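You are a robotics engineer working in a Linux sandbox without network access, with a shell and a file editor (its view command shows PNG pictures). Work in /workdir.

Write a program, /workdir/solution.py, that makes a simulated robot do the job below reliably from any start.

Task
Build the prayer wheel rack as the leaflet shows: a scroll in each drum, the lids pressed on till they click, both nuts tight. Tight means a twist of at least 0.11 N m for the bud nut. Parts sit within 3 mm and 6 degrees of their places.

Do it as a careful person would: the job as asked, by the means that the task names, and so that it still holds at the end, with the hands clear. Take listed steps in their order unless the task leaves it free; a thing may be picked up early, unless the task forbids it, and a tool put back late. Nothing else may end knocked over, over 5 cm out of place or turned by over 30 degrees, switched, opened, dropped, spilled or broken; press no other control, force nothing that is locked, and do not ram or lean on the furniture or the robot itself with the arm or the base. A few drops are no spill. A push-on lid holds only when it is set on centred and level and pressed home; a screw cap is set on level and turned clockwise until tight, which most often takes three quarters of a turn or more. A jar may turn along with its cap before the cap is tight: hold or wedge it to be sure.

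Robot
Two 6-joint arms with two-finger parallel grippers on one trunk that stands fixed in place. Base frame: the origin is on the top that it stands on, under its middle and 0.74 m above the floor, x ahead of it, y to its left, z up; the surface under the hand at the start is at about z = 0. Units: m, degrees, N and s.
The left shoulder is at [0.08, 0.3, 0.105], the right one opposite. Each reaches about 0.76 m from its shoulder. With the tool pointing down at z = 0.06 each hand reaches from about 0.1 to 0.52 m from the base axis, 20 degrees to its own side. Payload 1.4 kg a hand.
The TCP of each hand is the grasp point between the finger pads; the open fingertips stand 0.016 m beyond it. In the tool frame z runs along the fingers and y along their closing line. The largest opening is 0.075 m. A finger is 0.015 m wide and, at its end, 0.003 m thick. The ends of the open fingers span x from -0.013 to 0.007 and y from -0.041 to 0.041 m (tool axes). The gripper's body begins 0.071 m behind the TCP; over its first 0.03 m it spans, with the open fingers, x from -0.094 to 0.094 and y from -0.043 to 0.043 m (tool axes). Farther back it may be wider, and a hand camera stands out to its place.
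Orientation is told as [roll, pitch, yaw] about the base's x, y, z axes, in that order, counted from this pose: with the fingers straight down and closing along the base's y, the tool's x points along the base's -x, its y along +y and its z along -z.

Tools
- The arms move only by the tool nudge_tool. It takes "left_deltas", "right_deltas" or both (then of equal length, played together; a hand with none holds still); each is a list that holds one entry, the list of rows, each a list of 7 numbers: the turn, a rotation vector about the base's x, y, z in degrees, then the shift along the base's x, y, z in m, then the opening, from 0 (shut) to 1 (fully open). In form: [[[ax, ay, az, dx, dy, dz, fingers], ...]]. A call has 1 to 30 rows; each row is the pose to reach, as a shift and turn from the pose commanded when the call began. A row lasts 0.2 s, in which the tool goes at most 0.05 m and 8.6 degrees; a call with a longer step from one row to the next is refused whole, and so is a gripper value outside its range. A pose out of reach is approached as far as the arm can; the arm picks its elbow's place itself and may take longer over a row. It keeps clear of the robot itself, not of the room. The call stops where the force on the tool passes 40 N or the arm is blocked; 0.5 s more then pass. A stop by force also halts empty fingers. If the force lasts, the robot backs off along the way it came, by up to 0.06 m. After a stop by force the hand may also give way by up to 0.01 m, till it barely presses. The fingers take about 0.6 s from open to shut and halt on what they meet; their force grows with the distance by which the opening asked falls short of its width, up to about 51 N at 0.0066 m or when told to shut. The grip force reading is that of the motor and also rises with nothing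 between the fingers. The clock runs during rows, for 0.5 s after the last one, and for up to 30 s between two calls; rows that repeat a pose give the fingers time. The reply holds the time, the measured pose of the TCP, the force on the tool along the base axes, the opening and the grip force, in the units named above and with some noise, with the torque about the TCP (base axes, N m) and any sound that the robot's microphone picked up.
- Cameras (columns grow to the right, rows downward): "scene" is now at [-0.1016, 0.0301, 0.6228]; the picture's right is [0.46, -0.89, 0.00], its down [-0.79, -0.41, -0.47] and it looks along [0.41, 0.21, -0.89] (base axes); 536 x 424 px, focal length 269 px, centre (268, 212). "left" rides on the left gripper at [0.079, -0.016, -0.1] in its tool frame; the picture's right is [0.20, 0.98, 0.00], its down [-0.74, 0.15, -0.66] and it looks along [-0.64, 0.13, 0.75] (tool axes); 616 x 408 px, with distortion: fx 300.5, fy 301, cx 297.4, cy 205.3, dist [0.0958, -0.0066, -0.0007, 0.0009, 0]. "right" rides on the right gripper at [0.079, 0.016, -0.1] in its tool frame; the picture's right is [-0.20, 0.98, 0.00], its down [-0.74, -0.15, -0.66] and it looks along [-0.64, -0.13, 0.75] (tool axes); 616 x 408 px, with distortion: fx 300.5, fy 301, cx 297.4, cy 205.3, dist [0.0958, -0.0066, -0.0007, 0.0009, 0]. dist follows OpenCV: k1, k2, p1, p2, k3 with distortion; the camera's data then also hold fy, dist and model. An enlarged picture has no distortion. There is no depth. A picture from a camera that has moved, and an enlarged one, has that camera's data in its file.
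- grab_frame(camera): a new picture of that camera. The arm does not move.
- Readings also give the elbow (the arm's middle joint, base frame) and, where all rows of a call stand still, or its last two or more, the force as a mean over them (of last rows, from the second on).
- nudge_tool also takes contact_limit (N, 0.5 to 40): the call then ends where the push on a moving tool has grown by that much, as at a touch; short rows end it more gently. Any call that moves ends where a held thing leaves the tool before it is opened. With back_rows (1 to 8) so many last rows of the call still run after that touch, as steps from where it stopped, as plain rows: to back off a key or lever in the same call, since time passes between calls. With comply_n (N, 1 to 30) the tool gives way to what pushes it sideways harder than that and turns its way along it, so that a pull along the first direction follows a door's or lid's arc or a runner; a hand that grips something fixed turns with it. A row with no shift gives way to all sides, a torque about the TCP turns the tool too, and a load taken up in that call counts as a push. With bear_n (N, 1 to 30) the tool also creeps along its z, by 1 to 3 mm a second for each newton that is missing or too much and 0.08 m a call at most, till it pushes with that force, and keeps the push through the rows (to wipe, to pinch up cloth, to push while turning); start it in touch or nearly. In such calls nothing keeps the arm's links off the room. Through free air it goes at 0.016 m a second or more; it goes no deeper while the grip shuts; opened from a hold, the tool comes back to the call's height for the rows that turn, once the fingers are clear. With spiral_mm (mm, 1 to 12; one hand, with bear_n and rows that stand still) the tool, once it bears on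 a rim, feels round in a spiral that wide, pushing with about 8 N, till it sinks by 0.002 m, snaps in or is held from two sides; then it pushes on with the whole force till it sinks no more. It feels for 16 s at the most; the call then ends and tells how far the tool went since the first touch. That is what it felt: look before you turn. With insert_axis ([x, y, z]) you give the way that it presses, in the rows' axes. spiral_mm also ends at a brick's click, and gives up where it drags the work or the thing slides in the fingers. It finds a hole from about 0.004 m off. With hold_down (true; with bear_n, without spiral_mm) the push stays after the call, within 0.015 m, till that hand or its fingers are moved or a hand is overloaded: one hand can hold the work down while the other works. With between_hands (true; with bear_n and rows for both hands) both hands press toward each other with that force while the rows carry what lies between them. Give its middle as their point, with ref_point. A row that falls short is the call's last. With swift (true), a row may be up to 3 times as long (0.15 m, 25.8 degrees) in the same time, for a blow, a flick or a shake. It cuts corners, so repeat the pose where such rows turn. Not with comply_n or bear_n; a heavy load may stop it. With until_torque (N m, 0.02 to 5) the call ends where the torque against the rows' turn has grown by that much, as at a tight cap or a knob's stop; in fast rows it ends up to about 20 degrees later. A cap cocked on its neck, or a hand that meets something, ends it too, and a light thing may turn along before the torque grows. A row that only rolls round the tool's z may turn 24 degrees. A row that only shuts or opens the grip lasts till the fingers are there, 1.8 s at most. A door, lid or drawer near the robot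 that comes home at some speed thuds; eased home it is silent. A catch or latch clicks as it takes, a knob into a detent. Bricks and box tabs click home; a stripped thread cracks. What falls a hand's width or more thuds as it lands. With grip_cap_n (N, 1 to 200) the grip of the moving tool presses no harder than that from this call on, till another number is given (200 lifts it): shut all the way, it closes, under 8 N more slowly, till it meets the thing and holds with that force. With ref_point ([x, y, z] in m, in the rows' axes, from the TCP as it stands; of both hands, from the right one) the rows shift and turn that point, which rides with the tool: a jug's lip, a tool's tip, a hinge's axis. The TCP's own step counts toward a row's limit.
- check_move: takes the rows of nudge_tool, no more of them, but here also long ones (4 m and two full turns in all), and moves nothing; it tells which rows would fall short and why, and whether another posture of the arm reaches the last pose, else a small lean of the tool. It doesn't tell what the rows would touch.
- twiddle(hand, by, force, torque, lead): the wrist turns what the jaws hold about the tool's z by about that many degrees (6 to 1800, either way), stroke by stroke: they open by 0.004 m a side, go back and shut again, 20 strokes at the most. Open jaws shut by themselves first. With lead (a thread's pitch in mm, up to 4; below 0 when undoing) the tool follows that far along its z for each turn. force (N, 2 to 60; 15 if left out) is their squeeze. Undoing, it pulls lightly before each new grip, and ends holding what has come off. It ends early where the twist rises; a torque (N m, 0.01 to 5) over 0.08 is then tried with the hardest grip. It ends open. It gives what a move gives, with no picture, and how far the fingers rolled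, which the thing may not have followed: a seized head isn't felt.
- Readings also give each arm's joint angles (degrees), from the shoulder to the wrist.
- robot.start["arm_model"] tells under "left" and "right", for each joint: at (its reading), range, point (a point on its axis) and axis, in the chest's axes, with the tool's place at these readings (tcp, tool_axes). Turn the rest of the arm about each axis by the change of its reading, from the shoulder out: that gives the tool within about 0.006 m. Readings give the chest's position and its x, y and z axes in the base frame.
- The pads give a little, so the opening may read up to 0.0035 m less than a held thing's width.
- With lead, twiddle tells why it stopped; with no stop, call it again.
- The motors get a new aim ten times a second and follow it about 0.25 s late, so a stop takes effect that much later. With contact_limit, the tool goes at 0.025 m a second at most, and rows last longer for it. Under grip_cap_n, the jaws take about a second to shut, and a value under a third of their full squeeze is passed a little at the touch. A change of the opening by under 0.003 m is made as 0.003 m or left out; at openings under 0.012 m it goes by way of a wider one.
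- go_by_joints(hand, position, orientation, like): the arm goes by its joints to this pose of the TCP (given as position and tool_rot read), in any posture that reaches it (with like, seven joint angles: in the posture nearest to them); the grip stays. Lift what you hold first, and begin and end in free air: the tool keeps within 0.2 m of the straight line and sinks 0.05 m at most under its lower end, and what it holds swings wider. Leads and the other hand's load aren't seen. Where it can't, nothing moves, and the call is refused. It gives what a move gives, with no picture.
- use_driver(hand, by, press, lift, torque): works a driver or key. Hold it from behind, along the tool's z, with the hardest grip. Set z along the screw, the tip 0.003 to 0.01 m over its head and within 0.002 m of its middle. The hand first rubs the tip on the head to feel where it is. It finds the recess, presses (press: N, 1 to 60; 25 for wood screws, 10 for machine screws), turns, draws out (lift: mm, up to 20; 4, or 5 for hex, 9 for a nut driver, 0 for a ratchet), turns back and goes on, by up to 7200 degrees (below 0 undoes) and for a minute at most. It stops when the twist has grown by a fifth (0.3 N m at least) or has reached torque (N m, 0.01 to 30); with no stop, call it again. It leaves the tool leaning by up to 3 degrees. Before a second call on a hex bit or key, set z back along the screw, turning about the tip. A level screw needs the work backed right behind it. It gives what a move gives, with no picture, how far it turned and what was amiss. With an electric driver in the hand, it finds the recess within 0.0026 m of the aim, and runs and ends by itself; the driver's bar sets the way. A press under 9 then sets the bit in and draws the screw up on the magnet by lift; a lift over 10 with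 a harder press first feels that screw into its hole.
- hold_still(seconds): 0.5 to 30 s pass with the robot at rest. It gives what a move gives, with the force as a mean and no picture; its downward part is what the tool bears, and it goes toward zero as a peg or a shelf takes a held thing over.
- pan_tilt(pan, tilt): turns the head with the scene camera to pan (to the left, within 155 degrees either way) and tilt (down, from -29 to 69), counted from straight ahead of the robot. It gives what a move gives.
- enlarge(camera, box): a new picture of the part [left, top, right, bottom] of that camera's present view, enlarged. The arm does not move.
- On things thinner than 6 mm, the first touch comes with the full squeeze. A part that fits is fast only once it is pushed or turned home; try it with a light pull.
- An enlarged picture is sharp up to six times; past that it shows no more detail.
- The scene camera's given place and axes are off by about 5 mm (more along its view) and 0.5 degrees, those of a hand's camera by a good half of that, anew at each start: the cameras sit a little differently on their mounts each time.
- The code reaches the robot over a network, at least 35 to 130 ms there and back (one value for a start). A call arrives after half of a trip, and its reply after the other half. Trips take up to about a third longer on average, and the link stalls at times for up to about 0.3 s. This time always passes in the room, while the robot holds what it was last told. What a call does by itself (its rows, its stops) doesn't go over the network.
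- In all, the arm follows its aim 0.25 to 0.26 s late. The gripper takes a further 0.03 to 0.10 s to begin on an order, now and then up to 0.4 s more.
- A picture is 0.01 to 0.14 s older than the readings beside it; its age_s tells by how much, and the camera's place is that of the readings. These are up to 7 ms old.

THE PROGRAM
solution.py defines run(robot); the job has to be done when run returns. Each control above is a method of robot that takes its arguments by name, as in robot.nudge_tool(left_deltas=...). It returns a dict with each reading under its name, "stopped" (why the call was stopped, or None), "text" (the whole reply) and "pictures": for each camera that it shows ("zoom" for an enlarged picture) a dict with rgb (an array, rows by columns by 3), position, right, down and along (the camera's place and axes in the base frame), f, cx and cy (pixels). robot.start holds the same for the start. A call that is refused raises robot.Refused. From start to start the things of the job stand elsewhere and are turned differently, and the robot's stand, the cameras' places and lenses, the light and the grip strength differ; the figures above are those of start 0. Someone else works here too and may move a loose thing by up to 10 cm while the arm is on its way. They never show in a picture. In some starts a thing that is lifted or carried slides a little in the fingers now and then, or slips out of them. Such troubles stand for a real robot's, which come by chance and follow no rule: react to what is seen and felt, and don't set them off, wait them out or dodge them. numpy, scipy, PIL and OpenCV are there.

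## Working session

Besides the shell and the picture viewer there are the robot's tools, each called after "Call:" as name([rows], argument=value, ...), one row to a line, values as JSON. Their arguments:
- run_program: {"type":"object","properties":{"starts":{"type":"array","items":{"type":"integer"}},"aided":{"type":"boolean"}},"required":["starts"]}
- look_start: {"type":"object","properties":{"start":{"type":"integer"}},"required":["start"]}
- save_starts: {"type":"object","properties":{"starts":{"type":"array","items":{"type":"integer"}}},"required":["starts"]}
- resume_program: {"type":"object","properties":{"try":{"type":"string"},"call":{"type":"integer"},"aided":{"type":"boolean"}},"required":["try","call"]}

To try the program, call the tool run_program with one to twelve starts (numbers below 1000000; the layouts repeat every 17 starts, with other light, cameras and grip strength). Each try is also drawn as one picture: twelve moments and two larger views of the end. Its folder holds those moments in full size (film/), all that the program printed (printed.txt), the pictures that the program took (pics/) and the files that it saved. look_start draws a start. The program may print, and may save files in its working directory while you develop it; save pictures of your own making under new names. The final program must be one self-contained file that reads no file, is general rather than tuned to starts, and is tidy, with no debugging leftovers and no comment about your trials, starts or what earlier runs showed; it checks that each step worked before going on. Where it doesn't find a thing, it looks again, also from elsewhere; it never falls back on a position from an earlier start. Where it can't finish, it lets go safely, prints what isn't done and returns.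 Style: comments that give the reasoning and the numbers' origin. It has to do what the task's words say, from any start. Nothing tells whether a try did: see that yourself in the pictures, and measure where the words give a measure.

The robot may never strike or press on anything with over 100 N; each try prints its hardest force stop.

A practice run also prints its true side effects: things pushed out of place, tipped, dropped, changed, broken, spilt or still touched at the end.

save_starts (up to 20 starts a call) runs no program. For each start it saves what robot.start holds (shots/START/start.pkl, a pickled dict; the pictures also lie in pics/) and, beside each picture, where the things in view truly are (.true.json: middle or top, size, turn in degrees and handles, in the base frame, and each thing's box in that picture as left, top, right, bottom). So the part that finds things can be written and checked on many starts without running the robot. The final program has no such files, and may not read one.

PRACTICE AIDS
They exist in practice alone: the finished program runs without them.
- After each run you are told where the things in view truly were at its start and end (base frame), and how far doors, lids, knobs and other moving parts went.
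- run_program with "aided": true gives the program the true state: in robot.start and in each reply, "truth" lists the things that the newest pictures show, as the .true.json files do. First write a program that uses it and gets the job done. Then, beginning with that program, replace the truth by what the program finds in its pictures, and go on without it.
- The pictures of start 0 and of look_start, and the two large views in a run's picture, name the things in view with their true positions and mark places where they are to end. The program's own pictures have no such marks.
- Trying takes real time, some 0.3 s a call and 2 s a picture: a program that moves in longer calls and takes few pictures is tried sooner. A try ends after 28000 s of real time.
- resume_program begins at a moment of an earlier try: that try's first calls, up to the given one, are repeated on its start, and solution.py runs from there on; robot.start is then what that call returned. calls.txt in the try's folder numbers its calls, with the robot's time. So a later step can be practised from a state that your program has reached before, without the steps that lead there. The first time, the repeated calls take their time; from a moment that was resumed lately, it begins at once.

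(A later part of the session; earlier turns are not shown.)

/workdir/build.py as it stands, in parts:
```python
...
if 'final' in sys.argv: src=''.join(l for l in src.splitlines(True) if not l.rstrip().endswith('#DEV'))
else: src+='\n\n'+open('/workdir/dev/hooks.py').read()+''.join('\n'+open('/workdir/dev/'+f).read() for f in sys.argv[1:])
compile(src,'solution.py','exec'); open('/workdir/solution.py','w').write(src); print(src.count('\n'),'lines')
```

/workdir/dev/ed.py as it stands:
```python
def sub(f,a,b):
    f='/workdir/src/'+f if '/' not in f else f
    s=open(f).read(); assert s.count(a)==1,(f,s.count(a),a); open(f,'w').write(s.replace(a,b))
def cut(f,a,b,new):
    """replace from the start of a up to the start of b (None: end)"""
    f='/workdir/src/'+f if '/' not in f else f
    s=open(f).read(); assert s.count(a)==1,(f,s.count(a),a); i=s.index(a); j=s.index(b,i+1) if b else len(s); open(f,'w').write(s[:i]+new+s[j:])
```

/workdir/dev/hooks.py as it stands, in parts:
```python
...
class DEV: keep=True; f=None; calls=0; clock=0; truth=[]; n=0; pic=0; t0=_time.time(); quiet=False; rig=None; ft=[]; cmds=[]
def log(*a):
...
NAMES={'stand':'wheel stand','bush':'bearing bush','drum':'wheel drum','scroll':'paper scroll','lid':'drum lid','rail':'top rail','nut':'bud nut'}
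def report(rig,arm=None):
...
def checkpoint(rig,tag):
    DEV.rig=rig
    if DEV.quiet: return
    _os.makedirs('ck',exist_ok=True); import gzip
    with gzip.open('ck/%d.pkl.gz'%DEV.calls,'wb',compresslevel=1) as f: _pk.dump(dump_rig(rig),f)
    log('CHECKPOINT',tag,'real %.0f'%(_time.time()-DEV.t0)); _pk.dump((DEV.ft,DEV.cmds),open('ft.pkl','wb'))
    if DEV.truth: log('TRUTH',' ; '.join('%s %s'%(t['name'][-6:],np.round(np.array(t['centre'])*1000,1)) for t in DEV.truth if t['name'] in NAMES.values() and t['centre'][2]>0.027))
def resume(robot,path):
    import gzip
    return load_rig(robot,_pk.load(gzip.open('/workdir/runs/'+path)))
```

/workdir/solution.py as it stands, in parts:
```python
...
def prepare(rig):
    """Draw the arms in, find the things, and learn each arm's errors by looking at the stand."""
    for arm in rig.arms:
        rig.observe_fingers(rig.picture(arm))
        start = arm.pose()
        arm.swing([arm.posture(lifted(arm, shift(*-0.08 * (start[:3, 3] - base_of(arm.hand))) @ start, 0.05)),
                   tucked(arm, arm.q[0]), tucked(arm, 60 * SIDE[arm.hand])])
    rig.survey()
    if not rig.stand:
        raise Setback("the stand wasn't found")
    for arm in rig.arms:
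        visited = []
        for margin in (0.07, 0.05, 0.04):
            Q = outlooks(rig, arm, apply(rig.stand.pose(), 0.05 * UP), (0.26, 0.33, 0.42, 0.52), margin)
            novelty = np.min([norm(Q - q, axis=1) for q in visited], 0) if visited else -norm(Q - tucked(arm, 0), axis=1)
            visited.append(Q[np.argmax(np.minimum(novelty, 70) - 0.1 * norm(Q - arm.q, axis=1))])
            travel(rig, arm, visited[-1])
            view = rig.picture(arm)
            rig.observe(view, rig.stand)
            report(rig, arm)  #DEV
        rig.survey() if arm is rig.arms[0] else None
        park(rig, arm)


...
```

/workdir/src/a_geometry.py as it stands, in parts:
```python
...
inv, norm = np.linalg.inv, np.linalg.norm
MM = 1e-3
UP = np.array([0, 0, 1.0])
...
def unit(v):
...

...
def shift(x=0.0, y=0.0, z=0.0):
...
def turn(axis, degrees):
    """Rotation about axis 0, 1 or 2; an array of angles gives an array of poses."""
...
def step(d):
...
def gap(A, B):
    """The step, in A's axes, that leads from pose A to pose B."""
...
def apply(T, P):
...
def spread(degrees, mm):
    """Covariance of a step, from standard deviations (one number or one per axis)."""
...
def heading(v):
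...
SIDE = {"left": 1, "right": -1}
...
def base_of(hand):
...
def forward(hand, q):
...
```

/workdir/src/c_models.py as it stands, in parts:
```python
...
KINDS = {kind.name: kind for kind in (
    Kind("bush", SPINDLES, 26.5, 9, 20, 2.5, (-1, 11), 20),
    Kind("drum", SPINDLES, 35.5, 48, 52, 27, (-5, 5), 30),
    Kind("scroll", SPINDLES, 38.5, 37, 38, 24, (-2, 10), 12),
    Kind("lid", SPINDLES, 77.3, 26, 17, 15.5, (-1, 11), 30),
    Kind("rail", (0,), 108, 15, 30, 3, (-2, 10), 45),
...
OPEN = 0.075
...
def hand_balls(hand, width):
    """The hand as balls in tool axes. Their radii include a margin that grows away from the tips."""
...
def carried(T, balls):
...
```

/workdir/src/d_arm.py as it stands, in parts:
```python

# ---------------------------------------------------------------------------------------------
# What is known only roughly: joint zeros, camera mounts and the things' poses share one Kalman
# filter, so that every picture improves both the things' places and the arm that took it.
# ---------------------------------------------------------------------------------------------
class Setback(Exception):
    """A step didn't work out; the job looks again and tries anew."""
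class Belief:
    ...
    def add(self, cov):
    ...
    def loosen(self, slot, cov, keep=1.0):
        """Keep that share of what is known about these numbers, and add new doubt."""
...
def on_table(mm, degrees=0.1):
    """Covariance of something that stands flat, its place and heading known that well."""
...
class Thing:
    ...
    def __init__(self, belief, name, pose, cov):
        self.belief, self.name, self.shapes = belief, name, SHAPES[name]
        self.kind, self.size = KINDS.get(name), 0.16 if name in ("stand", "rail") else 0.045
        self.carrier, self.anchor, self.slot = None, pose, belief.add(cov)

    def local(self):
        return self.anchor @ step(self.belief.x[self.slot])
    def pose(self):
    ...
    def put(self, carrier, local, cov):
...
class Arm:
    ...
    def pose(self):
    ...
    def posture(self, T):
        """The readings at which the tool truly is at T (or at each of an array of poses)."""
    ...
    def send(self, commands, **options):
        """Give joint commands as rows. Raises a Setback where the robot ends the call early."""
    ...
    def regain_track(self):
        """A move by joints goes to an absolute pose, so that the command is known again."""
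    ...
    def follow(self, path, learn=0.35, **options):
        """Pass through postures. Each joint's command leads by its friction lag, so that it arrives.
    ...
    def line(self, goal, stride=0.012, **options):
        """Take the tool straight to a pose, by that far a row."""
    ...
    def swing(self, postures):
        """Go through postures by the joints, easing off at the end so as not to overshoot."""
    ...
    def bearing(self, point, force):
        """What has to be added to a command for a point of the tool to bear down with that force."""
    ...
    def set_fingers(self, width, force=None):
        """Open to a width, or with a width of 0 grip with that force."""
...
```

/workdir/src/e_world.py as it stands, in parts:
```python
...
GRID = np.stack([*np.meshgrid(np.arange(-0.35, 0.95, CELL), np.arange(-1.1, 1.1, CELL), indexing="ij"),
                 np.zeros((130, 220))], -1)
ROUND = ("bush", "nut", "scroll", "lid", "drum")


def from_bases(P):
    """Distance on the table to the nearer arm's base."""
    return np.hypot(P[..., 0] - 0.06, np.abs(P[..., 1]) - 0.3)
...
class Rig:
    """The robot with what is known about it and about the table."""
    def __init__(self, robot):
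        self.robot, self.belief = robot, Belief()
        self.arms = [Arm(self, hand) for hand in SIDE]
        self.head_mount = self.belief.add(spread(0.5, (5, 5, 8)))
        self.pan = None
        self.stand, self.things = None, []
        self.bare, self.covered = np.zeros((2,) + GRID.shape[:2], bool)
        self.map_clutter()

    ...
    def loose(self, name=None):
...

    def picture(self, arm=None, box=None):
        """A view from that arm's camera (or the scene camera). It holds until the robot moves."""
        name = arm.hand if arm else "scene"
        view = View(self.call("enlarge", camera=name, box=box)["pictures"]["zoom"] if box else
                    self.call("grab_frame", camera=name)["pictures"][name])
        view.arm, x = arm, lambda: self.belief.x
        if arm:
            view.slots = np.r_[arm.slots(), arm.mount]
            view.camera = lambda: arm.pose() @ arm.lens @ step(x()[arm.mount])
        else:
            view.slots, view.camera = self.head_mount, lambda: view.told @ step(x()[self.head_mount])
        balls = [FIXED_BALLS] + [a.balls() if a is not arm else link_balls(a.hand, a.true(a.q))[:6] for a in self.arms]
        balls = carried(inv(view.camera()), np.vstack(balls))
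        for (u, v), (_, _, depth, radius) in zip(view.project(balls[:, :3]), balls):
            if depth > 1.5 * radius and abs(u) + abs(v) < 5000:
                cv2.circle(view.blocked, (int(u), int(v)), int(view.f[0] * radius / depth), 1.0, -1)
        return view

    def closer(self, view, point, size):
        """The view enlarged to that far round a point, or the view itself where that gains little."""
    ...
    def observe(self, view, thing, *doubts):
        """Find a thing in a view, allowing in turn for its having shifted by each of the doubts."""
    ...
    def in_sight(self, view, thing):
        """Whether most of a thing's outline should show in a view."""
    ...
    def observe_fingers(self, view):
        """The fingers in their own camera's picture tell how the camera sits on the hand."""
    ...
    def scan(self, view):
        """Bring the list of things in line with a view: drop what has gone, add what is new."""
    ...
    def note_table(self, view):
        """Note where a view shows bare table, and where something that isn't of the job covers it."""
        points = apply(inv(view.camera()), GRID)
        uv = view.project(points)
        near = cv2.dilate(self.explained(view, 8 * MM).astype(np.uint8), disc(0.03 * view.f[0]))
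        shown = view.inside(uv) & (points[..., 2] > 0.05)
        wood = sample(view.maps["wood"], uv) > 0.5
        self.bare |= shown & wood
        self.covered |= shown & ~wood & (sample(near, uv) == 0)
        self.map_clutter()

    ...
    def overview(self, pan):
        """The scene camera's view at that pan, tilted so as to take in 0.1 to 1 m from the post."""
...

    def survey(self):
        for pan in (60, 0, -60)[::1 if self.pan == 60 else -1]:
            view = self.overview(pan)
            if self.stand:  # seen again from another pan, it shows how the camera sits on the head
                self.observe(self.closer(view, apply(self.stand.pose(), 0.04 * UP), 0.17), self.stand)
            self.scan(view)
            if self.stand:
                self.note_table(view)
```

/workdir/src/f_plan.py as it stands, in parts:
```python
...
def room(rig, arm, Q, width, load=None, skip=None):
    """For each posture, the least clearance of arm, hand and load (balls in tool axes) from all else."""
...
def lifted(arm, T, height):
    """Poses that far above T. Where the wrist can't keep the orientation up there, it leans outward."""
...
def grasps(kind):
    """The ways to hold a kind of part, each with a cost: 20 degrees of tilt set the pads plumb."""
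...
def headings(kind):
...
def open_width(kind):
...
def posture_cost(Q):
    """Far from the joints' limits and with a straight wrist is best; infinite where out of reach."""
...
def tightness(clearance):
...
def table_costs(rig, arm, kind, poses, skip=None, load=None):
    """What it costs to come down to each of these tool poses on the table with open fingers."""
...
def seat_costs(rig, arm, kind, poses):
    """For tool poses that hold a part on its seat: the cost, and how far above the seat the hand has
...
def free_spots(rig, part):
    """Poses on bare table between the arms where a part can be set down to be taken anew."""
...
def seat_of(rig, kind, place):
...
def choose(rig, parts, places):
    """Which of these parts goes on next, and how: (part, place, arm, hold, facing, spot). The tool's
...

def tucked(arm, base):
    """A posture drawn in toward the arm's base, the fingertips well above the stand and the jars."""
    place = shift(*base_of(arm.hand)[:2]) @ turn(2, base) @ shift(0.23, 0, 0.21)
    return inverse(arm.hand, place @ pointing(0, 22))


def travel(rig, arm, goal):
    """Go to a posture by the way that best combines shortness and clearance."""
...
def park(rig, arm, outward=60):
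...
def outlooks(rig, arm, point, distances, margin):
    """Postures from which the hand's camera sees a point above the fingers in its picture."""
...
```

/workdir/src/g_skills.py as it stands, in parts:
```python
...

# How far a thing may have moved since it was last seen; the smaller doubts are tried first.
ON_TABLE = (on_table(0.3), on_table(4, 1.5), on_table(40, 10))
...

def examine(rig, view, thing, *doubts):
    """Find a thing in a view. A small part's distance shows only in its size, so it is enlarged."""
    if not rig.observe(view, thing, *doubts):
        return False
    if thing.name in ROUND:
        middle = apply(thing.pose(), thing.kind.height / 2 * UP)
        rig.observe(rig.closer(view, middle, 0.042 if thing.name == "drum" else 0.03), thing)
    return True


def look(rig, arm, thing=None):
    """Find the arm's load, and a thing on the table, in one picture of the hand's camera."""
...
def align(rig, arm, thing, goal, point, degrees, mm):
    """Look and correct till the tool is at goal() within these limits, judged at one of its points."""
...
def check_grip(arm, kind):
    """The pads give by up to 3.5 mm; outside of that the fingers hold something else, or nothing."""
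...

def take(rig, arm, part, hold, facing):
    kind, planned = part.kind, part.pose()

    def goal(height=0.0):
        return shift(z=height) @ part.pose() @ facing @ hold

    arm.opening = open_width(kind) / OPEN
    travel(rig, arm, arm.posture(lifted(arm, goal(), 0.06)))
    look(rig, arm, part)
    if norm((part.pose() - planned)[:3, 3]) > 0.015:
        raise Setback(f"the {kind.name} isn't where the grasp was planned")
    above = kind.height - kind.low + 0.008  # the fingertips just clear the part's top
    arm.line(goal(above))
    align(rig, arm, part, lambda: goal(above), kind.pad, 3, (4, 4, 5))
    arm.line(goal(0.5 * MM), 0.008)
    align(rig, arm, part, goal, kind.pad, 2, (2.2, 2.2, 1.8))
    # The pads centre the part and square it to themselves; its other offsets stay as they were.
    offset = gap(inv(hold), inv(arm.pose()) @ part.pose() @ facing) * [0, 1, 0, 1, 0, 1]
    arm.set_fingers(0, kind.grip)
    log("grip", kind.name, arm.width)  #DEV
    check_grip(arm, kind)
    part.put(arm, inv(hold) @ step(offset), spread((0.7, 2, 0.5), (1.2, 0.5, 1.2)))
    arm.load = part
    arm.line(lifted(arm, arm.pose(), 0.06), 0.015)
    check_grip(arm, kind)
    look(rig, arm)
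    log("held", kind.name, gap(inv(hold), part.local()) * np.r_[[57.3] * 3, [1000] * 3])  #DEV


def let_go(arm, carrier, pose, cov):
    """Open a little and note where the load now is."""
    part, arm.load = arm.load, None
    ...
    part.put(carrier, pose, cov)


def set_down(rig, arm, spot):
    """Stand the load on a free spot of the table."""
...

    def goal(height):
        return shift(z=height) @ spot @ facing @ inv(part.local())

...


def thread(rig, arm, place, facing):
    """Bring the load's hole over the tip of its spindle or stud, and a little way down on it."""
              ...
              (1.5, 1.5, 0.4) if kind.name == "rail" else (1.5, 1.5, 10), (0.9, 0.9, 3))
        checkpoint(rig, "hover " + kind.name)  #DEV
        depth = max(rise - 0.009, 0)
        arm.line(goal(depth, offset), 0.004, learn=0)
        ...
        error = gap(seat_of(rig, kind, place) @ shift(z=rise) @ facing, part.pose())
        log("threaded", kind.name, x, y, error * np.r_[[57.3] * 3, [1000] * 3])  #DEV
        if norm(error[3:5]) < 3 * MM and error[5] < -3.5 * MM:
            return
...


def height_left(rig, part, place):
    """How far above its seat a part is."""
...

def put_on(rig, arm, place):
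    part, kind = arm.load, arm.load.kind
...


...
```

```bash
cd /workdir && cat > lg <<'EOF'
#!/bin/bash
# lg RUN [from] [to] [extra exclude]
awk -v a=${2:-0} -v b=${3:-99999} '$1>=a && $1<=b' /workdir/runs/$1*/log.txt | grep -v "like\|fit fingers\|scene OK\|found\| thing \|travel\|calib${4:+\|$4}" | sed 's/  */ /g; s/\[ /[/g' | cut -c1-${W:-170}
EOF
chmod +x lg; ./lg 014
```

```text
 221 203.7 TEXT go_by_joints 
 221 203.7 regained left [0.07 0.03 -0.04 -0.1 -0.06 -0.05]
 221 203.7 CHECKPOINT drum real 144
 221 203.7 TRUTH stand [276. 70. 66.] ; g bush [277. -7. 31.] ; g bush [276. 146. 31.] ; g bush [277. 70. 31.]
 221 203.7 PLAN drum [0.2001 -0.1579 0. ] -76 right grasp 5 facing 0 cost 0.52 take 0.17 give 0.31 None
 222 209.3 follow right miss [0.33 0.02 -0.06 -0.17 0.2 0.26] mm [-0.44 1.78 0.19] way [1. -1. 1. -1. -1. -1.]
 223 209.3 fit drum right OK share 0.59 n 191 maha 5.1 d [-0.15 -0.05 0.12 -4.13 -2.65 2.22] sd [0.3419 0.1486 0.3321] f 300 swell 0.18
 224 209.3 fit drum right OK share 0.62 n 194 maha 4.6 d [-0.27 0.12 0.18 -0.35 -0.33 0.21] sd [0.1402 0.0599 0.1316] f 756 swell -0.07
 225 211.2 follow right miss [-0. -0.03 -0.09 0.23 0.03 -0.25] mm [-0.4018 -0.1082 0.4491] way [1. -1. 1. -1. -1. -1.]
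 226 211.2 fit drum right OK share 0.58 n 204 maha 1.8 d [-0.06 0. 0.05 -0.97 -0.16 -1.02] sd [0.2992 0.118 0.2455] f 300 swell 0.37
 227 211.2 fit drum right OK share 0.65 n 204 maha 6.3 d [-0.11 0.19 0.08 -0.62 -0.23 0.21] sd [0.1189 0.0537 0.0995] f 738 swell -0.01
 227 211.2 align drum 0 off 0.32 [-0.12 0.04 0.35 -0.51 0.38 -1.24]
 228 213.3 follow right miss [0.2 0.17 -0.14 0.1 -0.18 -0.06] mm [0.0627 0.2584 0.159 ] way [1. 1. 1. -1. 0. 1.]
 229 213.3 fit drum right OK share 0.56 n 208 maha 1.6 d [-0.2 0.28 0.06 -0.7 -0.42 -0.4 ] sd [0.2901 0.1037 0.1681] f 300 swell 0.30
 230 213.3 fit drum right OK share 0.54 n 208 maha 1.8 d [-0.11 -0.1 0.04 0.19 -0.16 0.01] sd [0.1325 0.0539 0.0767] f 692 swell 0.01
 230 213.3 align drum 0 off 0.52 [-0. 0.12 -0.01 0.25 -0.14 -0.9 ]
 231 215.6 grip drum 0.0508
 232 217.5 follow right miss [-0.09 0.03 0.19 0.28 0.2 0.29] mm [-1.62 -1.48 -0.95] way [0. -1. -1. 1. 0. 0.]
 233 217.5 fit drum right OK share 0.67 n 193 maha 1.2 d [0.05 0.35 -0.01 -0.21 0.41 0.9 ] sd [0.2618 0.1119 0.1636] f 300 swell -0.48
 234 217.5 fit drum right OK share 0.67 n 191 maha 3.6 d [-0.1 -0.25 0. 0.25 -0.13 0.04] sd [0.124 0.0504 0.0747] f 692 swell -0.24
 234 217.5 held drum [-0.05 0.22 0. 0.21 0.27 0.01]
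 234 217.5 put_on drum -76 facing 28 drop 0.0 cost 0.32
 235 221.7 follow right miss [0.04 0.38 0.02 0.32 0.07 -0.02] mm [-0.93 -0.42 -2.34] way [1. -1. 1. -1. 1. 1.]
 236 221.7 fit drum right OK share 0.57 n 191 maha 0.2 d [-0.01 0.1 -0. -0.06 0.01 -0.03] sd [0.1747 0.0935 0.1144] f 300 swell -0.39
 237 221.7 fit drum right OK share 0.66 n 191 maha 1.2 d [0.04 -0.14 0. 0.1 0.03 0.03] sd [0.1083 0.0523 0.0671] f 692 swell -0.22
 237 221.7 fit stand right OK share 0.76 n 189 maha 0.4 d [0.16 0.03 0.04 -1.16 1.15 -0.88] sd [0.5592 0.1991 0.6665] f 300 swell 0.05
 238 224.1 follow right miss [0.22 0.4 0.08 0.16 -0.13 0.01] mm [-1.1 0.17 -2.72] way [1. -1. 1. -1. 1. 1.]
 239 224.1 fit drum right OK share 0.57 n 191 maha 0.3 d [0.01 0.11 0. -0.08 0.03 -0.02] sd [0.1661 0.0953 0.1102] f 300 swell -0.37
 240 224.1 fit drum right OK share 0.63 n 191 maha 0.8 d [0.01 -0.12 -0. 0.09 -0.01 0.02] sd [0.1084 0.0559 0.0664] f 692 swell -0.26
 240 224.1 fit stand right OK share 0.77 n 168 maha 0.9 d [0.1 -0.06 0.04 0.07 0.11 -1.03] sd [0.4352 0.1719 0.5362] f 300 swell -0.06
 240 224.1 align stand 0 off 2.09 [0.64 -0.25 -0.15 1.68 0.39 2.1 ]
 241 226.3 follow right miss [0.08 0.28 -0.12 0.2 -0.06 -0.15] mm [-0.47 0.17 -1.09] way [1. -1. 1. -1. 1. 1.]
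 242 226.3 fit drum right OK share 0.58 n 191 maha 0.3 d [-0.01 0.1 -0. -0.08 0. -0.02] sd [0.1643 0.0924 0.1096] f 300 swell -0.38
 243 226.3 fit drum right OK share 0.65 n 191 maha 0.9 d [-0.02 -0.11 0. 0.1 -0.03 0.02] sd [0.1062 0.0535 0.066 ] f 692 swell -0.27
 243 226.3 fit stand right OK share 0.77 n 180 maha 0.9 d [0.07 -0.16 0.04 0.79 0.63 0.33] sd [0.4121 0.1573 0.4745] f 300 swell -0.04
 243 226.3 align stand 1 off 0.82 [0.44 -0.13 0.12 0.18 0.5 1.43]
 243 226.3 CHECKPOINT hover drum real 175
 243 226.3 TRUTH stand [276. 70. 66.] ; g bush [277. -7. 31.] ; g bush [276. 146. 31.] ; g bush [277. 70. 31.] ; l drum [277. -4. 143.]
 244 228.4 follow right miss [0.08 0.18 -0.05 0.38 -0.24 0.17] mm [-0.59 -1.17 -0.9 ] way [0. -1. 1. -1. 1. 1.]
 245 228.4 fit drum right OK share 0.56 n 191 maha 0.7 d [-0.04 0.14 -0. -0.13 -0.03 -0.01] sd [0.1651 0.0965 0.1093] f 300 swell -0.43
 246 228.4 fit drum right OK share 0.65 n 191 maha 1.0 d [0.01 -0.13 0. 0.12 0. 0.02] sd [0.1072 0.0526 0.0661] f 692 swell -0.26
 246 228.4 fit stand right OK share 0.69 n 154 maha 0.4 d [-0.05 -0.06 -0.01 0.38 -0.46 -0.26] sd [0.3868 0.1769 0.4982] f 300 swell -0.10
 246 228.4 threaded drum 0 0 [-0.13 0.64 0.17 -2.2 0.89 -9.96]
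 246 228.4 CHECKPOINT threaded drum real 180
 246 228.4 TRUTH stand [276. 70. 66.] ; g bush [277. -7. 31.] ; g bush [276. 146. 31.] ; g bush [277. 70. 31.] ; l drum [276. -6. 129.]
 247 231.4 follow right miss [0.19 -0. -0.65 0.95 -0.2 0.01] mm [-0.99 -0.24 2.76] way [0. 1. 1. -1. 0. 0.]
 249 232.5 fit stand right OK share 0.58 n 203 maha 1.9 d [-0.24 0.28 -0.12 -0.62 0.16 -0.13] sd [0.1608 0.1513 0.2234] f 300 swell -0.11
 249 232.5 fit drum right OK share 0.55 n 141 maha 7.0 d [0.09 -0.18 -0.04 -0.39 1.05 0.92] sd [0.318 0.1341 0.1874] f 300 swell -0.24
 250 232.5 fit drum right BAD share 0.50 n 140 maha 3.4 d [0.07 -0.15 -0.01 -0.36 0.01 0.35] sd [0.2696 0.0787 0.1324] f 684 swell 0.25
 250 232.5 SEATED drum -76 True [-75.88 0.92 36.31]
 251 235.3 follow right miss [-0.19 -0.24 -0.04 -0.11 0.2 0.09] mm [0.82 -0.08 1.66] way [0. 1. -1. 1. 0. 0.]
 251 235.3 CHECKPOINT drum real 190
 251 235.3 TRUTH stand [276. 70. 66.] ; g bush [276. 146. 31.] ; g bush [277. 70. 31.] ; l drum [276. -6. 59.]
 251 235.3 PLAN drum [0.1996 0.3384 0. ] 76 left grasp 4 facing 5 cost 0.55 take 0.19 give 0.13 None
 252 241.6 follow right miss [-0. -0.12 -0.12 -0.47 0.2 0.2 ] mm [1.39 -1.55 1.43] way [-1. 1. -1. -1. 1. 1.]
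 253 243.9 follow left miss [0.28 -0.33 0.08 0.16 -0.15 -0.37] mm [-1.21 0.15 0.38] way [-1. -1. 1. -1. 1. 1.]
 254 243.9 fit drum left OK share 0.71 n 200 maha 12.7 d [1.02 0.24 -0.06 -6.55 1.38 3.6 ] sd [0.1568 0.2585 0.3551] f 300 swell -0.03
 255 243.9 fit drum left OK share 0.66 n 200 maha 10.5 d [0.29 0.52 0. -0.55 -0.16 0.29] sd [0.0661 0.1089 0.134 ] f 797 swell 0.06
 256 245.9 follow left miss [0.05 -0.16 0.1 0.04 -0.08 0.06] mm [-0.4668 -0.2776 -0.094 ] way [-1. -1. 1. -1. 1. 1.]
 257 245.9 fit drum left OK share 0.74 n 204 maha 2.7 d [0.34 -0.03 0.02 -0.5 0.98 -0.57] sd [0.126 0.2339 0.2594] f 300 swell -0.18
 258 245.9 fit drum left OK share 0.70 n 204 maha 4.4 d [-0.06 0.17 -0. -0.34 -0.29 0.06] sd [0.0578 0.1006 0.1073] f 749 swell -0.08
 258 245.9 align drum 0 off 0.21 [0.25 0.11 -0.08 0.24 0.5 -0.61]
 259 247.9 follow left miss [-0.24 -0.07 -0.13 0.26 0.02 0.26] mm [-0.0734 -0.7066 0.7047] way [-1. 1. 1. -1. 1. 0.]
 260 247.9 fit drum left OK share 0.65 n 206 maha 1.5 d [0.1 0.18 -0.02 -1.02 0.02 -0.96] sd [0.1234 0.2332 0.1905] f 300 swell -0.09
 261 247.9 fit drum left OK share 0.65 n 206 maha 3.4 d [-0.15 0.19 0. -0.16 -0.35 0.11] sd [0.06 0.1027 0.0849] f 680 swell -0.22
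 261 247.9 align drum 0 off 1.26 [-0.05 0.28 -0.03 -0.48 0.53 -2.18]
 262 249.9 follow left miss [-0.11 -0.05 -0.03 -0.08 0.2 0.34] mm [0.6357 0.3161 0.204 ] way [-1. 1. 1. -1. 1. 1.]
 263 249.9 fit drum left OK share 0.66 n 206 maha 0.8 d [0.1 -0.11 0.02 0.59 0.43 0.02] sd [0.1087 0.2171 0.165 ] f 300 swell -0.16
 264 249.9 fit drum left OK share 0.66 n 206 maha 0.9 d [-0.08 0.01 -0.01 0.05 -0.17 0.01] sd [0.0563 0.1009 0.0814] f 672 swell -0.29
 264 249.9 align drum 1 off 0.19 [-0.19 0.04 -0.25 0.02 -0.15 -0.16]
 265 252.2 grip drum 0.051
 266 254.0 follow left miss [-0.59 0.3 0.05 0.04 0.3 0.59] mm [0.0878 -0.8704 -0.8899] way [0. -1. -1. 1. 0. 0.]
 267 254.0 fit drum left OK share 0.74 n 185 maha 1.3 d [-0.06 0.15 0.01 0.1 -0.53 0.74] sd [0.2308 0.1087 0.1787] f 300 swell -0.13
 268 254.0 fit drum left OK share 0.70 n 185 maha 1.0 d [-0.04 -0.12 0. 0.2 -0.07 -0.06] sd [0.1085 0.0527 0.0828] f 669 swell -0.27
 268 254.0 held drum [-0.1 0.23 -0. 0.05 -0.55 0.5 ]
 268 254.0 put_on drum 76 facing 17 drop 0.0 cost 0.38
 269 259.7 follow left miss [-0.11 0.37 0.29 -0.03 -0.34 -0.23] mm [-0.94 -0.97 -2.86] way [-1. 1. 1. -1. -1. -1.]
 270 259.7 fit drum left OK share 0.63 n 187 maha 0.1 d [-0.01 -0.02 -0. -0.03 0.04 0.04] sd [0.1589 0.0954 0.1248] f 300 swell -0.07
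 271 259.7 fit drum left OK share 0.68 n 185 maha 0.4 d [-0.04 -0.02 -0. 0.05 -0.08 -0.03] sd [0.0979 0.0548 0.0751] f 672 swell -0.23
 271 259.7 fit stand left OK share 0.83 n 137 maha 2.0 d [0.4 0.4 0.26 -2.4 1.32 -0.51] sd [0.5201 0.1752 0.7725] f 300 swell -0.01
 272 262.1 follow left miss [-0.2 0.63 0.02 0.06 -0.29 -0.31] mm [-0.53 -1.55 -2.79] way [-1. -1. 1. -1. -1. -1.]
 273 262.1 fit drum left OK share 0.66 n 187 maha 0.1 d [0. -0.02 0. -0. 0.06 0.03] sd [0.1498 0.0936 0.1184] f 300 swell -0.19
 274 262.1 fit drum left OK share 0.67 n 185 maha 0.4 d [-0.01 0.02 0. 0.01 -0.08 -0.03] sd [0.0968 0.0557 0.0741] f 672 swell -0.26
 274 262.1 fit stand left OK share 0.85 n 126 maha 1.4 d [-0.15 0.19 -0.15 -0.29 -0.38 -0.28] sd [0.4072 0.159 0.61 ] f 300 swell -0.06
 274 262.1 align stand 0 off 2.46 [-0.38 -0.86 0.39 1.46 1.4 2.34]
 275 264.3 follow left miss [-0.07 0.04 0.1 -0.11 -0.21 -0.09] mm [-0.3608 -0.8381 -0.6223] way [-1. -1. 1. -1. -1. -1.]
 276 264.3 fit drum left OK share 0.62 n 187 maha 0.2 d [0.03 0.01 -0. -0.05 0.08 0.03] sd [0.1523 0.0957 0.1194] f 300 swell -0.09
 277 264.3 fit drum left OK share 0.68 n 185 maha 0.6 d [-0.04 -0. 0. 0.03 -0.11 -0.02] sd [0.0957 0.0565 0.0739] f 672 swell -0.25
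 277 264.3 fit stand left OK share 0.84 n 128 maha 1.3 d [-0.1 0.13 -0.17 -0.96 -0.05 0.13] sd [0.3619 0.1482 0.5402] f 300 swell 0.03
 277 264.3 align stand 1 off 0.74 [0.02 -0.25 0.03 0.59 0.21 0.56]
 277 264.3 CHECKPOINT hover drum real 225
 277 264.3 TRUTH stand [276. 70. 66.] ; l drum [276. 144. 144.] ; g bush [276. 146. 31.] ; g bush [277. 70. 31.] ; l drum [276. -6. 59.]
 278 266.5 follow left miss [0.02 0.31 -0.28 0.46 0.43 -0.02] mm [0.29 1.49 -0.03] way [0. -1. 1. -1. 1. 0.]
 279 266.5 fit drum left OK share 0.63 n 187 maha 0.2 d [0.03 -0.01 -0. -0. 0.09 0.03] sd [0.1535 0.0932 0.1178] f 300 swell -0.13
 280 266.5 fit drum left OK share 0.66 n 185 maha 0.3 d [0.01 0.03 0. 0. -0.06 -0.03] sd [0.0988 0.0595 0.0744] f 672 swell -0.25
 280 266.5 fit stand left OK share 0.78 n 122 maha 1.5 d [-0.14 -0.08 -0.01 0.67 -1.18 -0.53] sd [0.3807 0.163 0.5791] f 300 swell -0.02
 280 266.5 threaded drum 0 0 [0.02 0.61 0.08 -1.46 -0.58 -8.66]
 280 266.5 CHECKPOINT threaded drum real 229
 280 266.5 TRUTH stand [276. 70. 66.] ; l drum [276. 145. 131.] ; g bush [276. 146. 31.] ; g bush [277. 70. 31.] ; l drum [276. -6. 59.]
 281 269.5 follow left miss [-0.2 -0.03 -0.44 0.96 0.1 0.1 ] mm [-1.95 0.59 2.03] way [0. 1. 1. -1. 0. 0.]
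 283 271.4 fit stand left OK share 0.70 n 204 maha 10.1 d [-0.67 0.49 -0.43 -1.31 -0.05 -1.14] sd [0.1205 0.0979 0.2068] f 300 swell -0.03
 283 271.4 fit drum left OK share 0.56 n 168 maha 11.2 d [0.78 -0.91 0.02 -0.52 -0.57 1.67] sd [0.2267 0.1433 0.2046] f 300 swell -0.07
 284 271.4 fit drum left OK share 0.55 n 168 maha 3.1 d [-0.08 0.23 0.01 -0.17 -0.2 0.04] sd [0.1143 0.0669 0.0992] f 686 swell -0.08
 284 271.4 SEATED drum 76 True [76.26 0.85 37.08]
 285 274.1 follow left miss [0.2 0.07 -0.3 -0.07 -0. -0.3 ] mm [1.9 -0.03 0.99] way [0. 1. -1. 1. 0. 0.]
 285 274.1 CHECKPOINT drum real 242
 285 274.1 TRUTH stand [276. 70. 66.] ; l drum [275. 146. 59.] ; g bush [276. 145. 31.] ; g bush [277. 70. 31.] ; l drum [276. -6. 59.]
```

```bash
cd /workdir && python - <<'EOF'
import sys; sys.path.insert(0,'/workdir/dev')
from ed import *
sub('d_arm.py','''        self.carrier, self.anchor, self.slot = None, pose, belief.add(cov)
''','''        self.carrier, self.anchor, self.slot = None, pose, belief.add(cov)
        self.place, self.fast = None, False  # where on the stand it sits, and if it is done with
''')
sub('e_world.py','''        self.bare, self.covered = np.zeros((2,) + GRID.shape[:2], bool)
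''','''        self.bare, self.covered, self.searched = np.zeros((3,) + GRID.shape[:2], bool)
''')
sub('e_world.py','''        self.bare |= shown & wood
''','''        self.bare |= shown & wood
        self.searched |= shown & wood
''')
sub('e_world.py','''    def picture(self, arm=None''','''    def seated(self, name):
        return [t for t in self.things if t.name == name and t.carrier is self.stand]

    def missing(self, name):
        return len(KINDS[name].places) > sum(t.name == name for t in self.things)

    def picture(self, arm=None''')
cut('e_world.py','    def survey(self):',None,'''    def survey(self):
        for pan in (60, 0, -60)[::1 if self.pan == 60 else -1]:
            view = self.overview(pan)
            if self.stand and self.in_sight(view, self.stand):
                # Seen from several pans, the stand also shows how the camera sits on the head.
                self.observe(self.closer(view, apply(self.stand.pose(), 0.04 * UP), 0.2), self.stand, *ON_TABLE)
            self.scan(view)
            if self.stand:
                self.note_table(view)
''')
cut('g_skills.py','# How far a thing may have moved','def examine','')
sub('g_skills.py','# ---------------------------------------------------------------------------------------------\n\ndef examine','# ---------------------------------------------------------------------------------------------\n\ndef examine')
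sub('e_world.py','''ROUND = ("bush", "nut", "scroll", "lid", "drum")
''','''ROUND = ("bush", "nut", "scroll", "lid", "drum")
# How far a thing may have moved since it was last seen; the smaller doubts are tried first.
ON_TABLE = (on_table(0.3), on_table(4, 1.5), on_table(40, 10))
IN_HAND = (spread((0.15, 0.3, 0.1), 0.15), spread((1.5, 6, 1), (4, 1, 4)), spread((3, 20, 2), (10, 1.5, 10)))
''')
f='g_skills.py'
cut(f,'def take(rig','def let_go','''def reach_for(rig, arm, part, goal):
    """Bring the open fingers round a part; goal(height) is the tool's pose that far above the hold."""
    kind, planned = part.kind, part.pose()
    arm.opening = open_width(kind) / OPEN
    travel(rig, arm, arm.posture(lifted(arm, goal(), 0.06)))
    look(rig, arm, part)
    if norm((part.pose() - planned)[:3, 3]) > 0.015:
        raise Setback(f"the {kind.name} isn't where the grasp was planned")
    above = kind.height - kind.low + 0.008  # the fingertips just clear the part's top
    arm.line(goal(above))
    align(rig, arm, part, lambda: goal(above), kind.pad, 3, (4, 4, 5))
    arm.line(goal(), 0.008)
    align(rig, arm, part, goal, kind.pad, 2, (2.2, 2.2, 2))


def take(rig, arm, part, hold, facing):
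    kind = part.kind
    reach_for(rig, arm, part, lambda height=0.0: shift(z=height) @ part.pose() @ facing @ hold)
    # The pads centre the part and square it to themselves; its other offsets stay as they were.
    offset = gap(inv(hold), inv(arm.pose()) @ part.pose() @ facing) * [0, 1, 0, 1, 0, 1]
    arm.set_fingers(0, kind.grip)
    log("grip", kind.name, arm.width)  #DEV
    check_grip(arm, kind)
    part.put(arm, inv(hold) @ step(offset), spread((0.7, 2, 0.5), (1.2, 0.5, 1.2)))
    arm.load = part
    arm.line(lifted(arm, arm.pose(), 0.06), 0.015)
    check_grip(arm, kind)
    look(rig, arm)
    log("held", kind.name, gap(inv(hold), part.local()) * np.r_[[57.3] * 3, [1000] * 3])  #DEV


''')
cut(f,'def set_down(rig','    def goal(height):\n        return shift(z=height) @ spot','''def set_down(rig, arm, spots):
    """Stand the load on the handiest of these free spots of the table."""
    part = arm.load
    poses = np.reshape([spot @ headings(part.kind) for spot in spots], (-1, 4, 4))
    costs = table_costs(rig, arm, part.kind, shift(z=2 * MM) @ poses @ inv(part.local()))
    if not np.isfinite(costs).any():
        raise Setback(f"the {part.name} can't be set down as it is held")

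''')
sub(f,'shift(z=height) @ spot @ facing @ inv(part.local())','shift(z=height) @ poses[costs.argmin()] @ inv(part.local())')
sub(f,'''        log("threaded", kind.name, x, y, error * np.r_[[57.3] * 3, [1000] * 3])  #DEV
''','''        log("threaded", kind.name, x, y, error * np.r_[[57.3] * 3, [1000] * 3]); truth_error(rig, arm, part)  #DEV
''')
sub(f,'''        checkpoint(rig, "hover " + kind.name)  #DEV
''','''        truth_error(rig, arm, part); checkpoint(rig, "hover " + kind.name)  #DEV
''')
cut(f,'def put_on(rig',None,'''def put_on(rig, arm, places):
    """Put the load on the handiest of these places of the stand, and see that it lies there."""
    part, kind = arm.load, arm.load.kind
    poses = np.array([seat_of(rig, kind, place) @ headings(kind) for place in places]) @ inv(part.local())
    costs, drops = seat_costs(rig, arm, kind, poses)
    if not np.isfinite(costs.min()):
        raise Setback(f"the {kind.name} can't be put on as it is held")
    i, j = np.unravel_index(costs.argmin(), costs.shape)
    place, facing, drop = places[i], headings(kind)[j], drops[i, j]
    log("put_on", kind.name, place, "facing", j, "drop", drop, "cost %.2f" % costs.min())  #DEV
    thread(rig, arm, place, facing)
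    # From here on the spindle guides the part, and knows better than the camera where it belongs.
    arm.line(shift(z=drop - height_left(rig, part, place)) @ arm.pose(), 0.01, learn=0)
    checkpoint(rig, "lowered " + kind.name)  #DEV
    if kind.name == "lid":
        press_home(rig, arm, place)
    let_go(arm, rig.stand, shift(place * MM, 0, kind.seat) @ facing, spread((0.5, 0.5, 0.1), (0.4, 0.4, 1)))
    part.place, part.fast = place, kind.name != "nut"
    rig.belief.loosen(rig.stand.slot, on_table(0.7, 0.3))
    view = look(rig, arm, rig.stand)
    seen = examine(rig, view, part, 0.0, spread((2, 2, 0.1), (1, 1, 10)))
    log("SEATED", kind.name, place, seen, part.local()[:3, 3] / MM); truth_error(rig, arm, part)  #DEV
    arm.line(lifted(arm, arm.pose(), max(kind.tip - kind.seat - drop, kind.height) - kind.low + 0.025), 0.015, learn=0)


def press_home(rig, arm, place):
    """Press the lid down, harder and harder, till it clicks."""
    part, rest = arm.load, arm.command
    knob = apply(part.local(), 0.02 * UP)
    for force in (8, 16, 23, 29):
        reply = arm.send([rest + arm.bearing(knob, force)] * 3)
        log("press", force, reply[arm.hand + "_ft_force"], "left", height_left(rig, part, place), [k for k in reply if not k.startswith(("left", "right"))])  #DEV
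        if "click" in reply["text"]:
            break
    arm.send([rest] * 2)
    look(rig, arm, rig.stand)
    log("pressed", height_left(rig, part, place)); truth_error(rig, arm, part)  #DEV


def tighten(rig, nut):
    """Screw a nut down stroke by stroke, turning the tilted hand about the stud, till it is tight."""
    arm, hold, arc = choose_stroke(rig, nut)
    kind = nut.kind

    def goal(height=0.0, yaw=arc[0]):
        return shift(z=height) @ nut.pose() @ turn(2, yaw) @ hold

    park(rig, next(other for other in rig.arms if other is not arm))
    reach_for(rig, arm, nut, goal)
    for stroke in range(12):
        checkpoint(rig, "stroke")  #DEV
        arm.set_fingers(0, 14)
        check_grip(arm, kind)
        start = heading((inv(nut.pose()) @ arm.pose() @ inv(hold))[:3, 0])  #DEV
        reply = arm.follow(arm.posture(goal(-3 * MM, arc)), learn=0, until_torque=0.16)
        yaw = heading((inv(nut.pose()) @ arm.pose() @ inv(hold))[:3, 0])
        log("stroke", stroke, "from %.1f to %.1f" % (start, yaw), reply["stopped"], reply[arm.hand + "_torque"], reply[arm.hand + "_ft_force"], arm.width); truth_error(rig, arm, nut, True)  #DEV
        arm.set_fingers(kind.width + 0.014)
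        arm.regain_track()
        if reply["stopped"]:
            break
        look(rig, arm, rig.stand)
        arm.follow(arm.posture(goal(0, arc[::-1])))
        look(rig, arm, rig.stand)
        align(rig, arm, nut, goal, kind.pad, 2, (1.5, 1.5, 2))
    nut.fast = True
    arm.line(lifted(arm, arm.pose(), 0.05), 0.015, learn=0)
''')
sub('f_plan.py','def tucked(arm, base):','''def choose_stroke(rig, nut):
    """The arm, the hold and the clockwise run of facings with which to turn a nut on its stud."""
    yaws, options = -np.arange(0, 360, 6), []
    for arm, (hold, liking) in itertools.product(rig.arms, grasps(nut.kind)):
        Q = arm.posture(nut.pose() @ turn(2, yaws) @ hold)
        cost = posture_cost(Q) + liking
        fine = np.isfinite(cost)
        cost[fine] += tightness(room(rig, arm, Q[fine], open_width(nut.kind), skip=nut))
        for count in (21, 17, 13, 9, 5):
            mean = np.mean([np.roll(cost, -k) for k in range(count)], 0)
            options.append((mean.min() + 25 / count, arm, hold, yaws[mean.argmin()] + yaws[:count]))
    cost, *choice = min(options, key=lambda option: option[0])
    log("STROKE", choice[0].hand, "cost %.2f" % cost, choice[2][[0, -1]], "tilt %.0f" % np.degrees(np.arccos(-choice[1][2, 2])))  #DEV
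    if not np.isfinite(cost):
        raise Setback("no arm can turn the nut")
    return choice


def tucked(arm, base):''')
EOF
cat > src/h_job.py <<'EOF'


# ---------------------------------------------------------------------------------------------
# The job
# ---------------------------------------------------------------------------------------------

PATIENCE = 8  # setbacks in a row after which the job is given up


def glance(rig, arm, posture):
    travel(rig, arm, posture)
    view = rig.picture(arm)
    for thing in [rig.stand] + rig.loose():
        if rig.in_sight(view, thing) and norm((thing.pose() - view.camera())[:3, 3]) < 0.6:
            rig.observe(view, thing)
    rig.scan(view)
    rig.note_table(view)


def explore(rig, names):
    """As long as parts are missing, look with the hands' cameras where the table wasn't seen."""
    # Most of what looks like clutter is clutter, but a part may stand hidden behind it.
    worth = (from_bases(GRID) < 0.78) * (from_bases(GRID) > 0.07) * (GRID[..., 0] > 0) * (0.15 + (rig.clutter > 0))
    for _ in range(8):
        if not any(map(rig.missing, names)):
            return
        unseen = cv2.GaussianBlur(worth * ~rig.searched, (0, 0), 3)
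        point = GRID[np.unravel_index(unseen.argmax(), unseen.shape)]
        worth[norm(GRID - point, axis=-1) < 0.09] = 0
        log("explore", point, unseen.max(), [n for n in names if rig.missing(n)])  #DEV
        for arm in rig.arms[::1 if point[1] > 0 else -1]:
            Q = outlooks(rig, arm, point, (0.28, 0.36, 0.46, 0.58), 0.04)
            if len(Q) and not arm.load:
                cameras = forward(arm.hand, Q)[:, :3, 3] - point  # the steeper the view, the less is hidden
                glance(rig, arm, Q[np.argmax(unit(cameras)[:, 2] - 0.3 * posture_cost(Q))])
                park(rig, arm)
                break


def prepare(rig):
    """Draw the arms in, find the things, and learn each arm's errors by looking at the stand."""
    for arm in rig.arms:
        rig.observe_fingers(rig.picture(arm))
        start = arm.pose()
        arm.swing([arm.posture(lifted(arm, shift(*-0.08 * (start[:3, 3] - base_of(arm.hand))) @ start, 0.05)),
                   tucked(arm, arm.q[0]), tucked(arm, 60 * SIDE[arm.hand])])
    rig.survey()
    if not rig.stand:
        raise Setback("the stand wasn't found")
    for arm in rig.arms:
        visited = []
        for margin in (0.07, 0.05, 0.04):
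            Q = outlooks(rig, arm, apply(rig.stand.pose(), 0.05 * UP), (0.26, 0.33, 0.42, 0.52), margin)
            novelty = np.min([norm(Q - q, axis=1) for q in visited], 0) if visited else -norm(Q - tucked(arm, 0), axis=1)
            visited.append(Q[np.argmax(np.minimum(novelty, 70) - 0.1 * norm(Q - arm.q, axis=1))])
            travel(rig, arm, visited[-1])
            view = rig.picture(arm)
            rig.observe(view, rig.stand)
            report(rig, arm)  #DEV
        if any(map(rig.missing, KINDS)):  # with the arm over here, what it hid comes into view
            view = rig.overview(60 * SIDE[arm.hand])
            rig.scan(view)
            rig.note_table(view)
        park(rig, arm)
    explore(rig, KINDS)


def open_places(rig, kind):
    return [place for place in kind.places if not any(t.place == place and t.fast for t in rig.seated(kind.name))]


def advance(rig, kind, setbacks):
    """Do the next thing that brings a part of this kind nearer to being fast in its place."""
    places = open_places(rig, kind)
    holder = next((arm for arm in rig.arms if arm.load), None)
    unfinished = [part for part in rig.seated(kind.name) if not part.fast]
    if holder and setbacks % 2:
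        put_on(rig, holder, places)
    elif holder:  # a second try didn't help, so the part is taken anew
        set_down(rig, holder, free_spots(rig, holder.load))
    elif unfinished and kind.name == "nut":
        tighten(rig, unfinished[0])
    elif not unfinished and not rig.loose(kind.name):
        raise Setback(f"no {kind.name} is to be found")
    else:
        part, place, arm, hold, facing, spot = choose(rig, unfinished or rig.loose(kind.name), places)
        park(rig, next(other for other in rig.arms if other is not arm))
        take(rig, arm, part, hold, facing)
        if spot is None:
            put_on(rig, arm, [place])
        else:
            set_down(rig, arm, [spot])


def back_off(rig, arm):
    """Lift a hand clear of whatever it was at, empty unless it still has its load."""
    if arm.load:
        try:
            check_grip(arm, arm.load.kind)
            look(rig, arm)
        except Setback:
            rig.things.remove(arm.load)
            arm.load = None
    if not arm.load and arm.opening == 0:
        arm.set_fingers(arm.width + 0.012)
    low = carried(arm.pose(), hand_balls(arm.hand, arm.width))[:, 2].min()
    low = min(low, arm.load.pose()[2, 3]) if arm.load else low
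    if low < 0.15:
        arm.line(lifted(arm, arm.pose(), 0.16 - low), 0.015, learn=0)
    park(rig, arm)


def recover(rig, kind):
    """Clear the hands out of the way and look at everything again."""
    for arm in rig.arms:
        back_off(rig, arm)
    rig.searched[:] = False
    rig.survey()
    explore(rig, [kind.name])


def build(rig):
    for kind in KINDS.values():
        setbacks, troubled = 0, False
        while open_places(rig, kind):
            left = len(open_places(rig, kind))
            try:
                if troubled:
                    recover(rig, kind)
                checkpoint(rig, kind.name)  #DEV
                advance(rig, kind, setbacks)
                setbacks, troubled = setbacks * (len(open_places(rig, kind)) == left), False
            except Setback as trouble:
                log("SETBACK", trouble)  #DEV
                setbacks, troubled = setbacks + 1, True
                if setbacks > PATIENCE:
                    raise


def run(robot):
    rig = Rig(robot)
    prepare(rig)
    report(rig)  #DEV
    build(rig)
    for arm in rig.arms:
        park(rig, arm)
EOF
sed -i 's/^PATIENCE = 8 /PATIENCE = 3 /' src/h_job.py
cat >> dev/hooks.py <<'EOF'
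def truth_error(rig,arm,part,more=False):
    T=[t for t in DEV.truth if t['name']==NAMES[part.name]]; S=[t for t in DEV.truth if t['name']=='wheel stand']
    if not T or not S: return
    c=apply(part.pose(),part.kind.height/2*UP); t=min(T,key=lambda t:norm(t['centre']-c))
    e=(c-apply(rig.stand.pose(),0.06585*UP))-(np.array(t['centre'])-S[0]['centre'])
    cam=(arm.pose()@arm.lens)[:3,3]; v=unit(c-cam); l=unit(np.cross(UP,v)); u=np.cross(v,l)
    log('ERR',part.name,'view %.1f lat %.1f up %.1f dist %.0f | z %.1f'%(e@v/MM,e@l/MM,e@u/MM,norm(c-cam)/MM,e[2]/MM),'true',np.array(t['centre'])/MM,{k:v for k,v in t.items() if k not in('name','centre','size','box')} if more else '','stand',S[0]['centre'],S[0].get('turn',''))
EOF
python - <<'EOF'
import sys; sys.path.insert(0,'/workdir/dev')
from ed import *
cut('/workdir/dev/hooks.py',"    if DEV.truth: log('TRUTH'",'def resume','')
EOF
python build.py; head -c 700 shots/1/pics/000_scene.true.json
```

```text
1782 lines
{"time_s": 0.0, "things": [{"name": "wheel stand", "centre": [0.276, 0.07, 0.066], "size": [0.29, 0.084, 0.132], "yaw": -90.0, "tilt": 0, "foot_top_z": [0.0, 0.132], "box": [224, 182, 320, 230]}, {"name": "wheel drum", "centre": [0.201, 0.335, 0.024], "size": [0.052, 0.051, 0.048], "yaw": -49.0, "tilt": 0, "foot_top_z": [0.0, 0.048], "box": [176, 205, 195, 227]}, {"name": "paper scroll", "centre": [0.401, 0.543, 0.019], "size": [0.039, 0.039, 0.037], "yaw": 147.0, "tilt": 0, "foot_top_z": [0.0, 0.037]}, {"name": "bearing bush", "centre": [0.118, 0.113, 0.005], "size": [0.02, 0.02, 0.009], "yaw": 10.0, "tilt": 0, "foot_top_z": [0.0, 0.009], "box": [244, 252, 251, 259]}, {"name": "wheel drum",
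```

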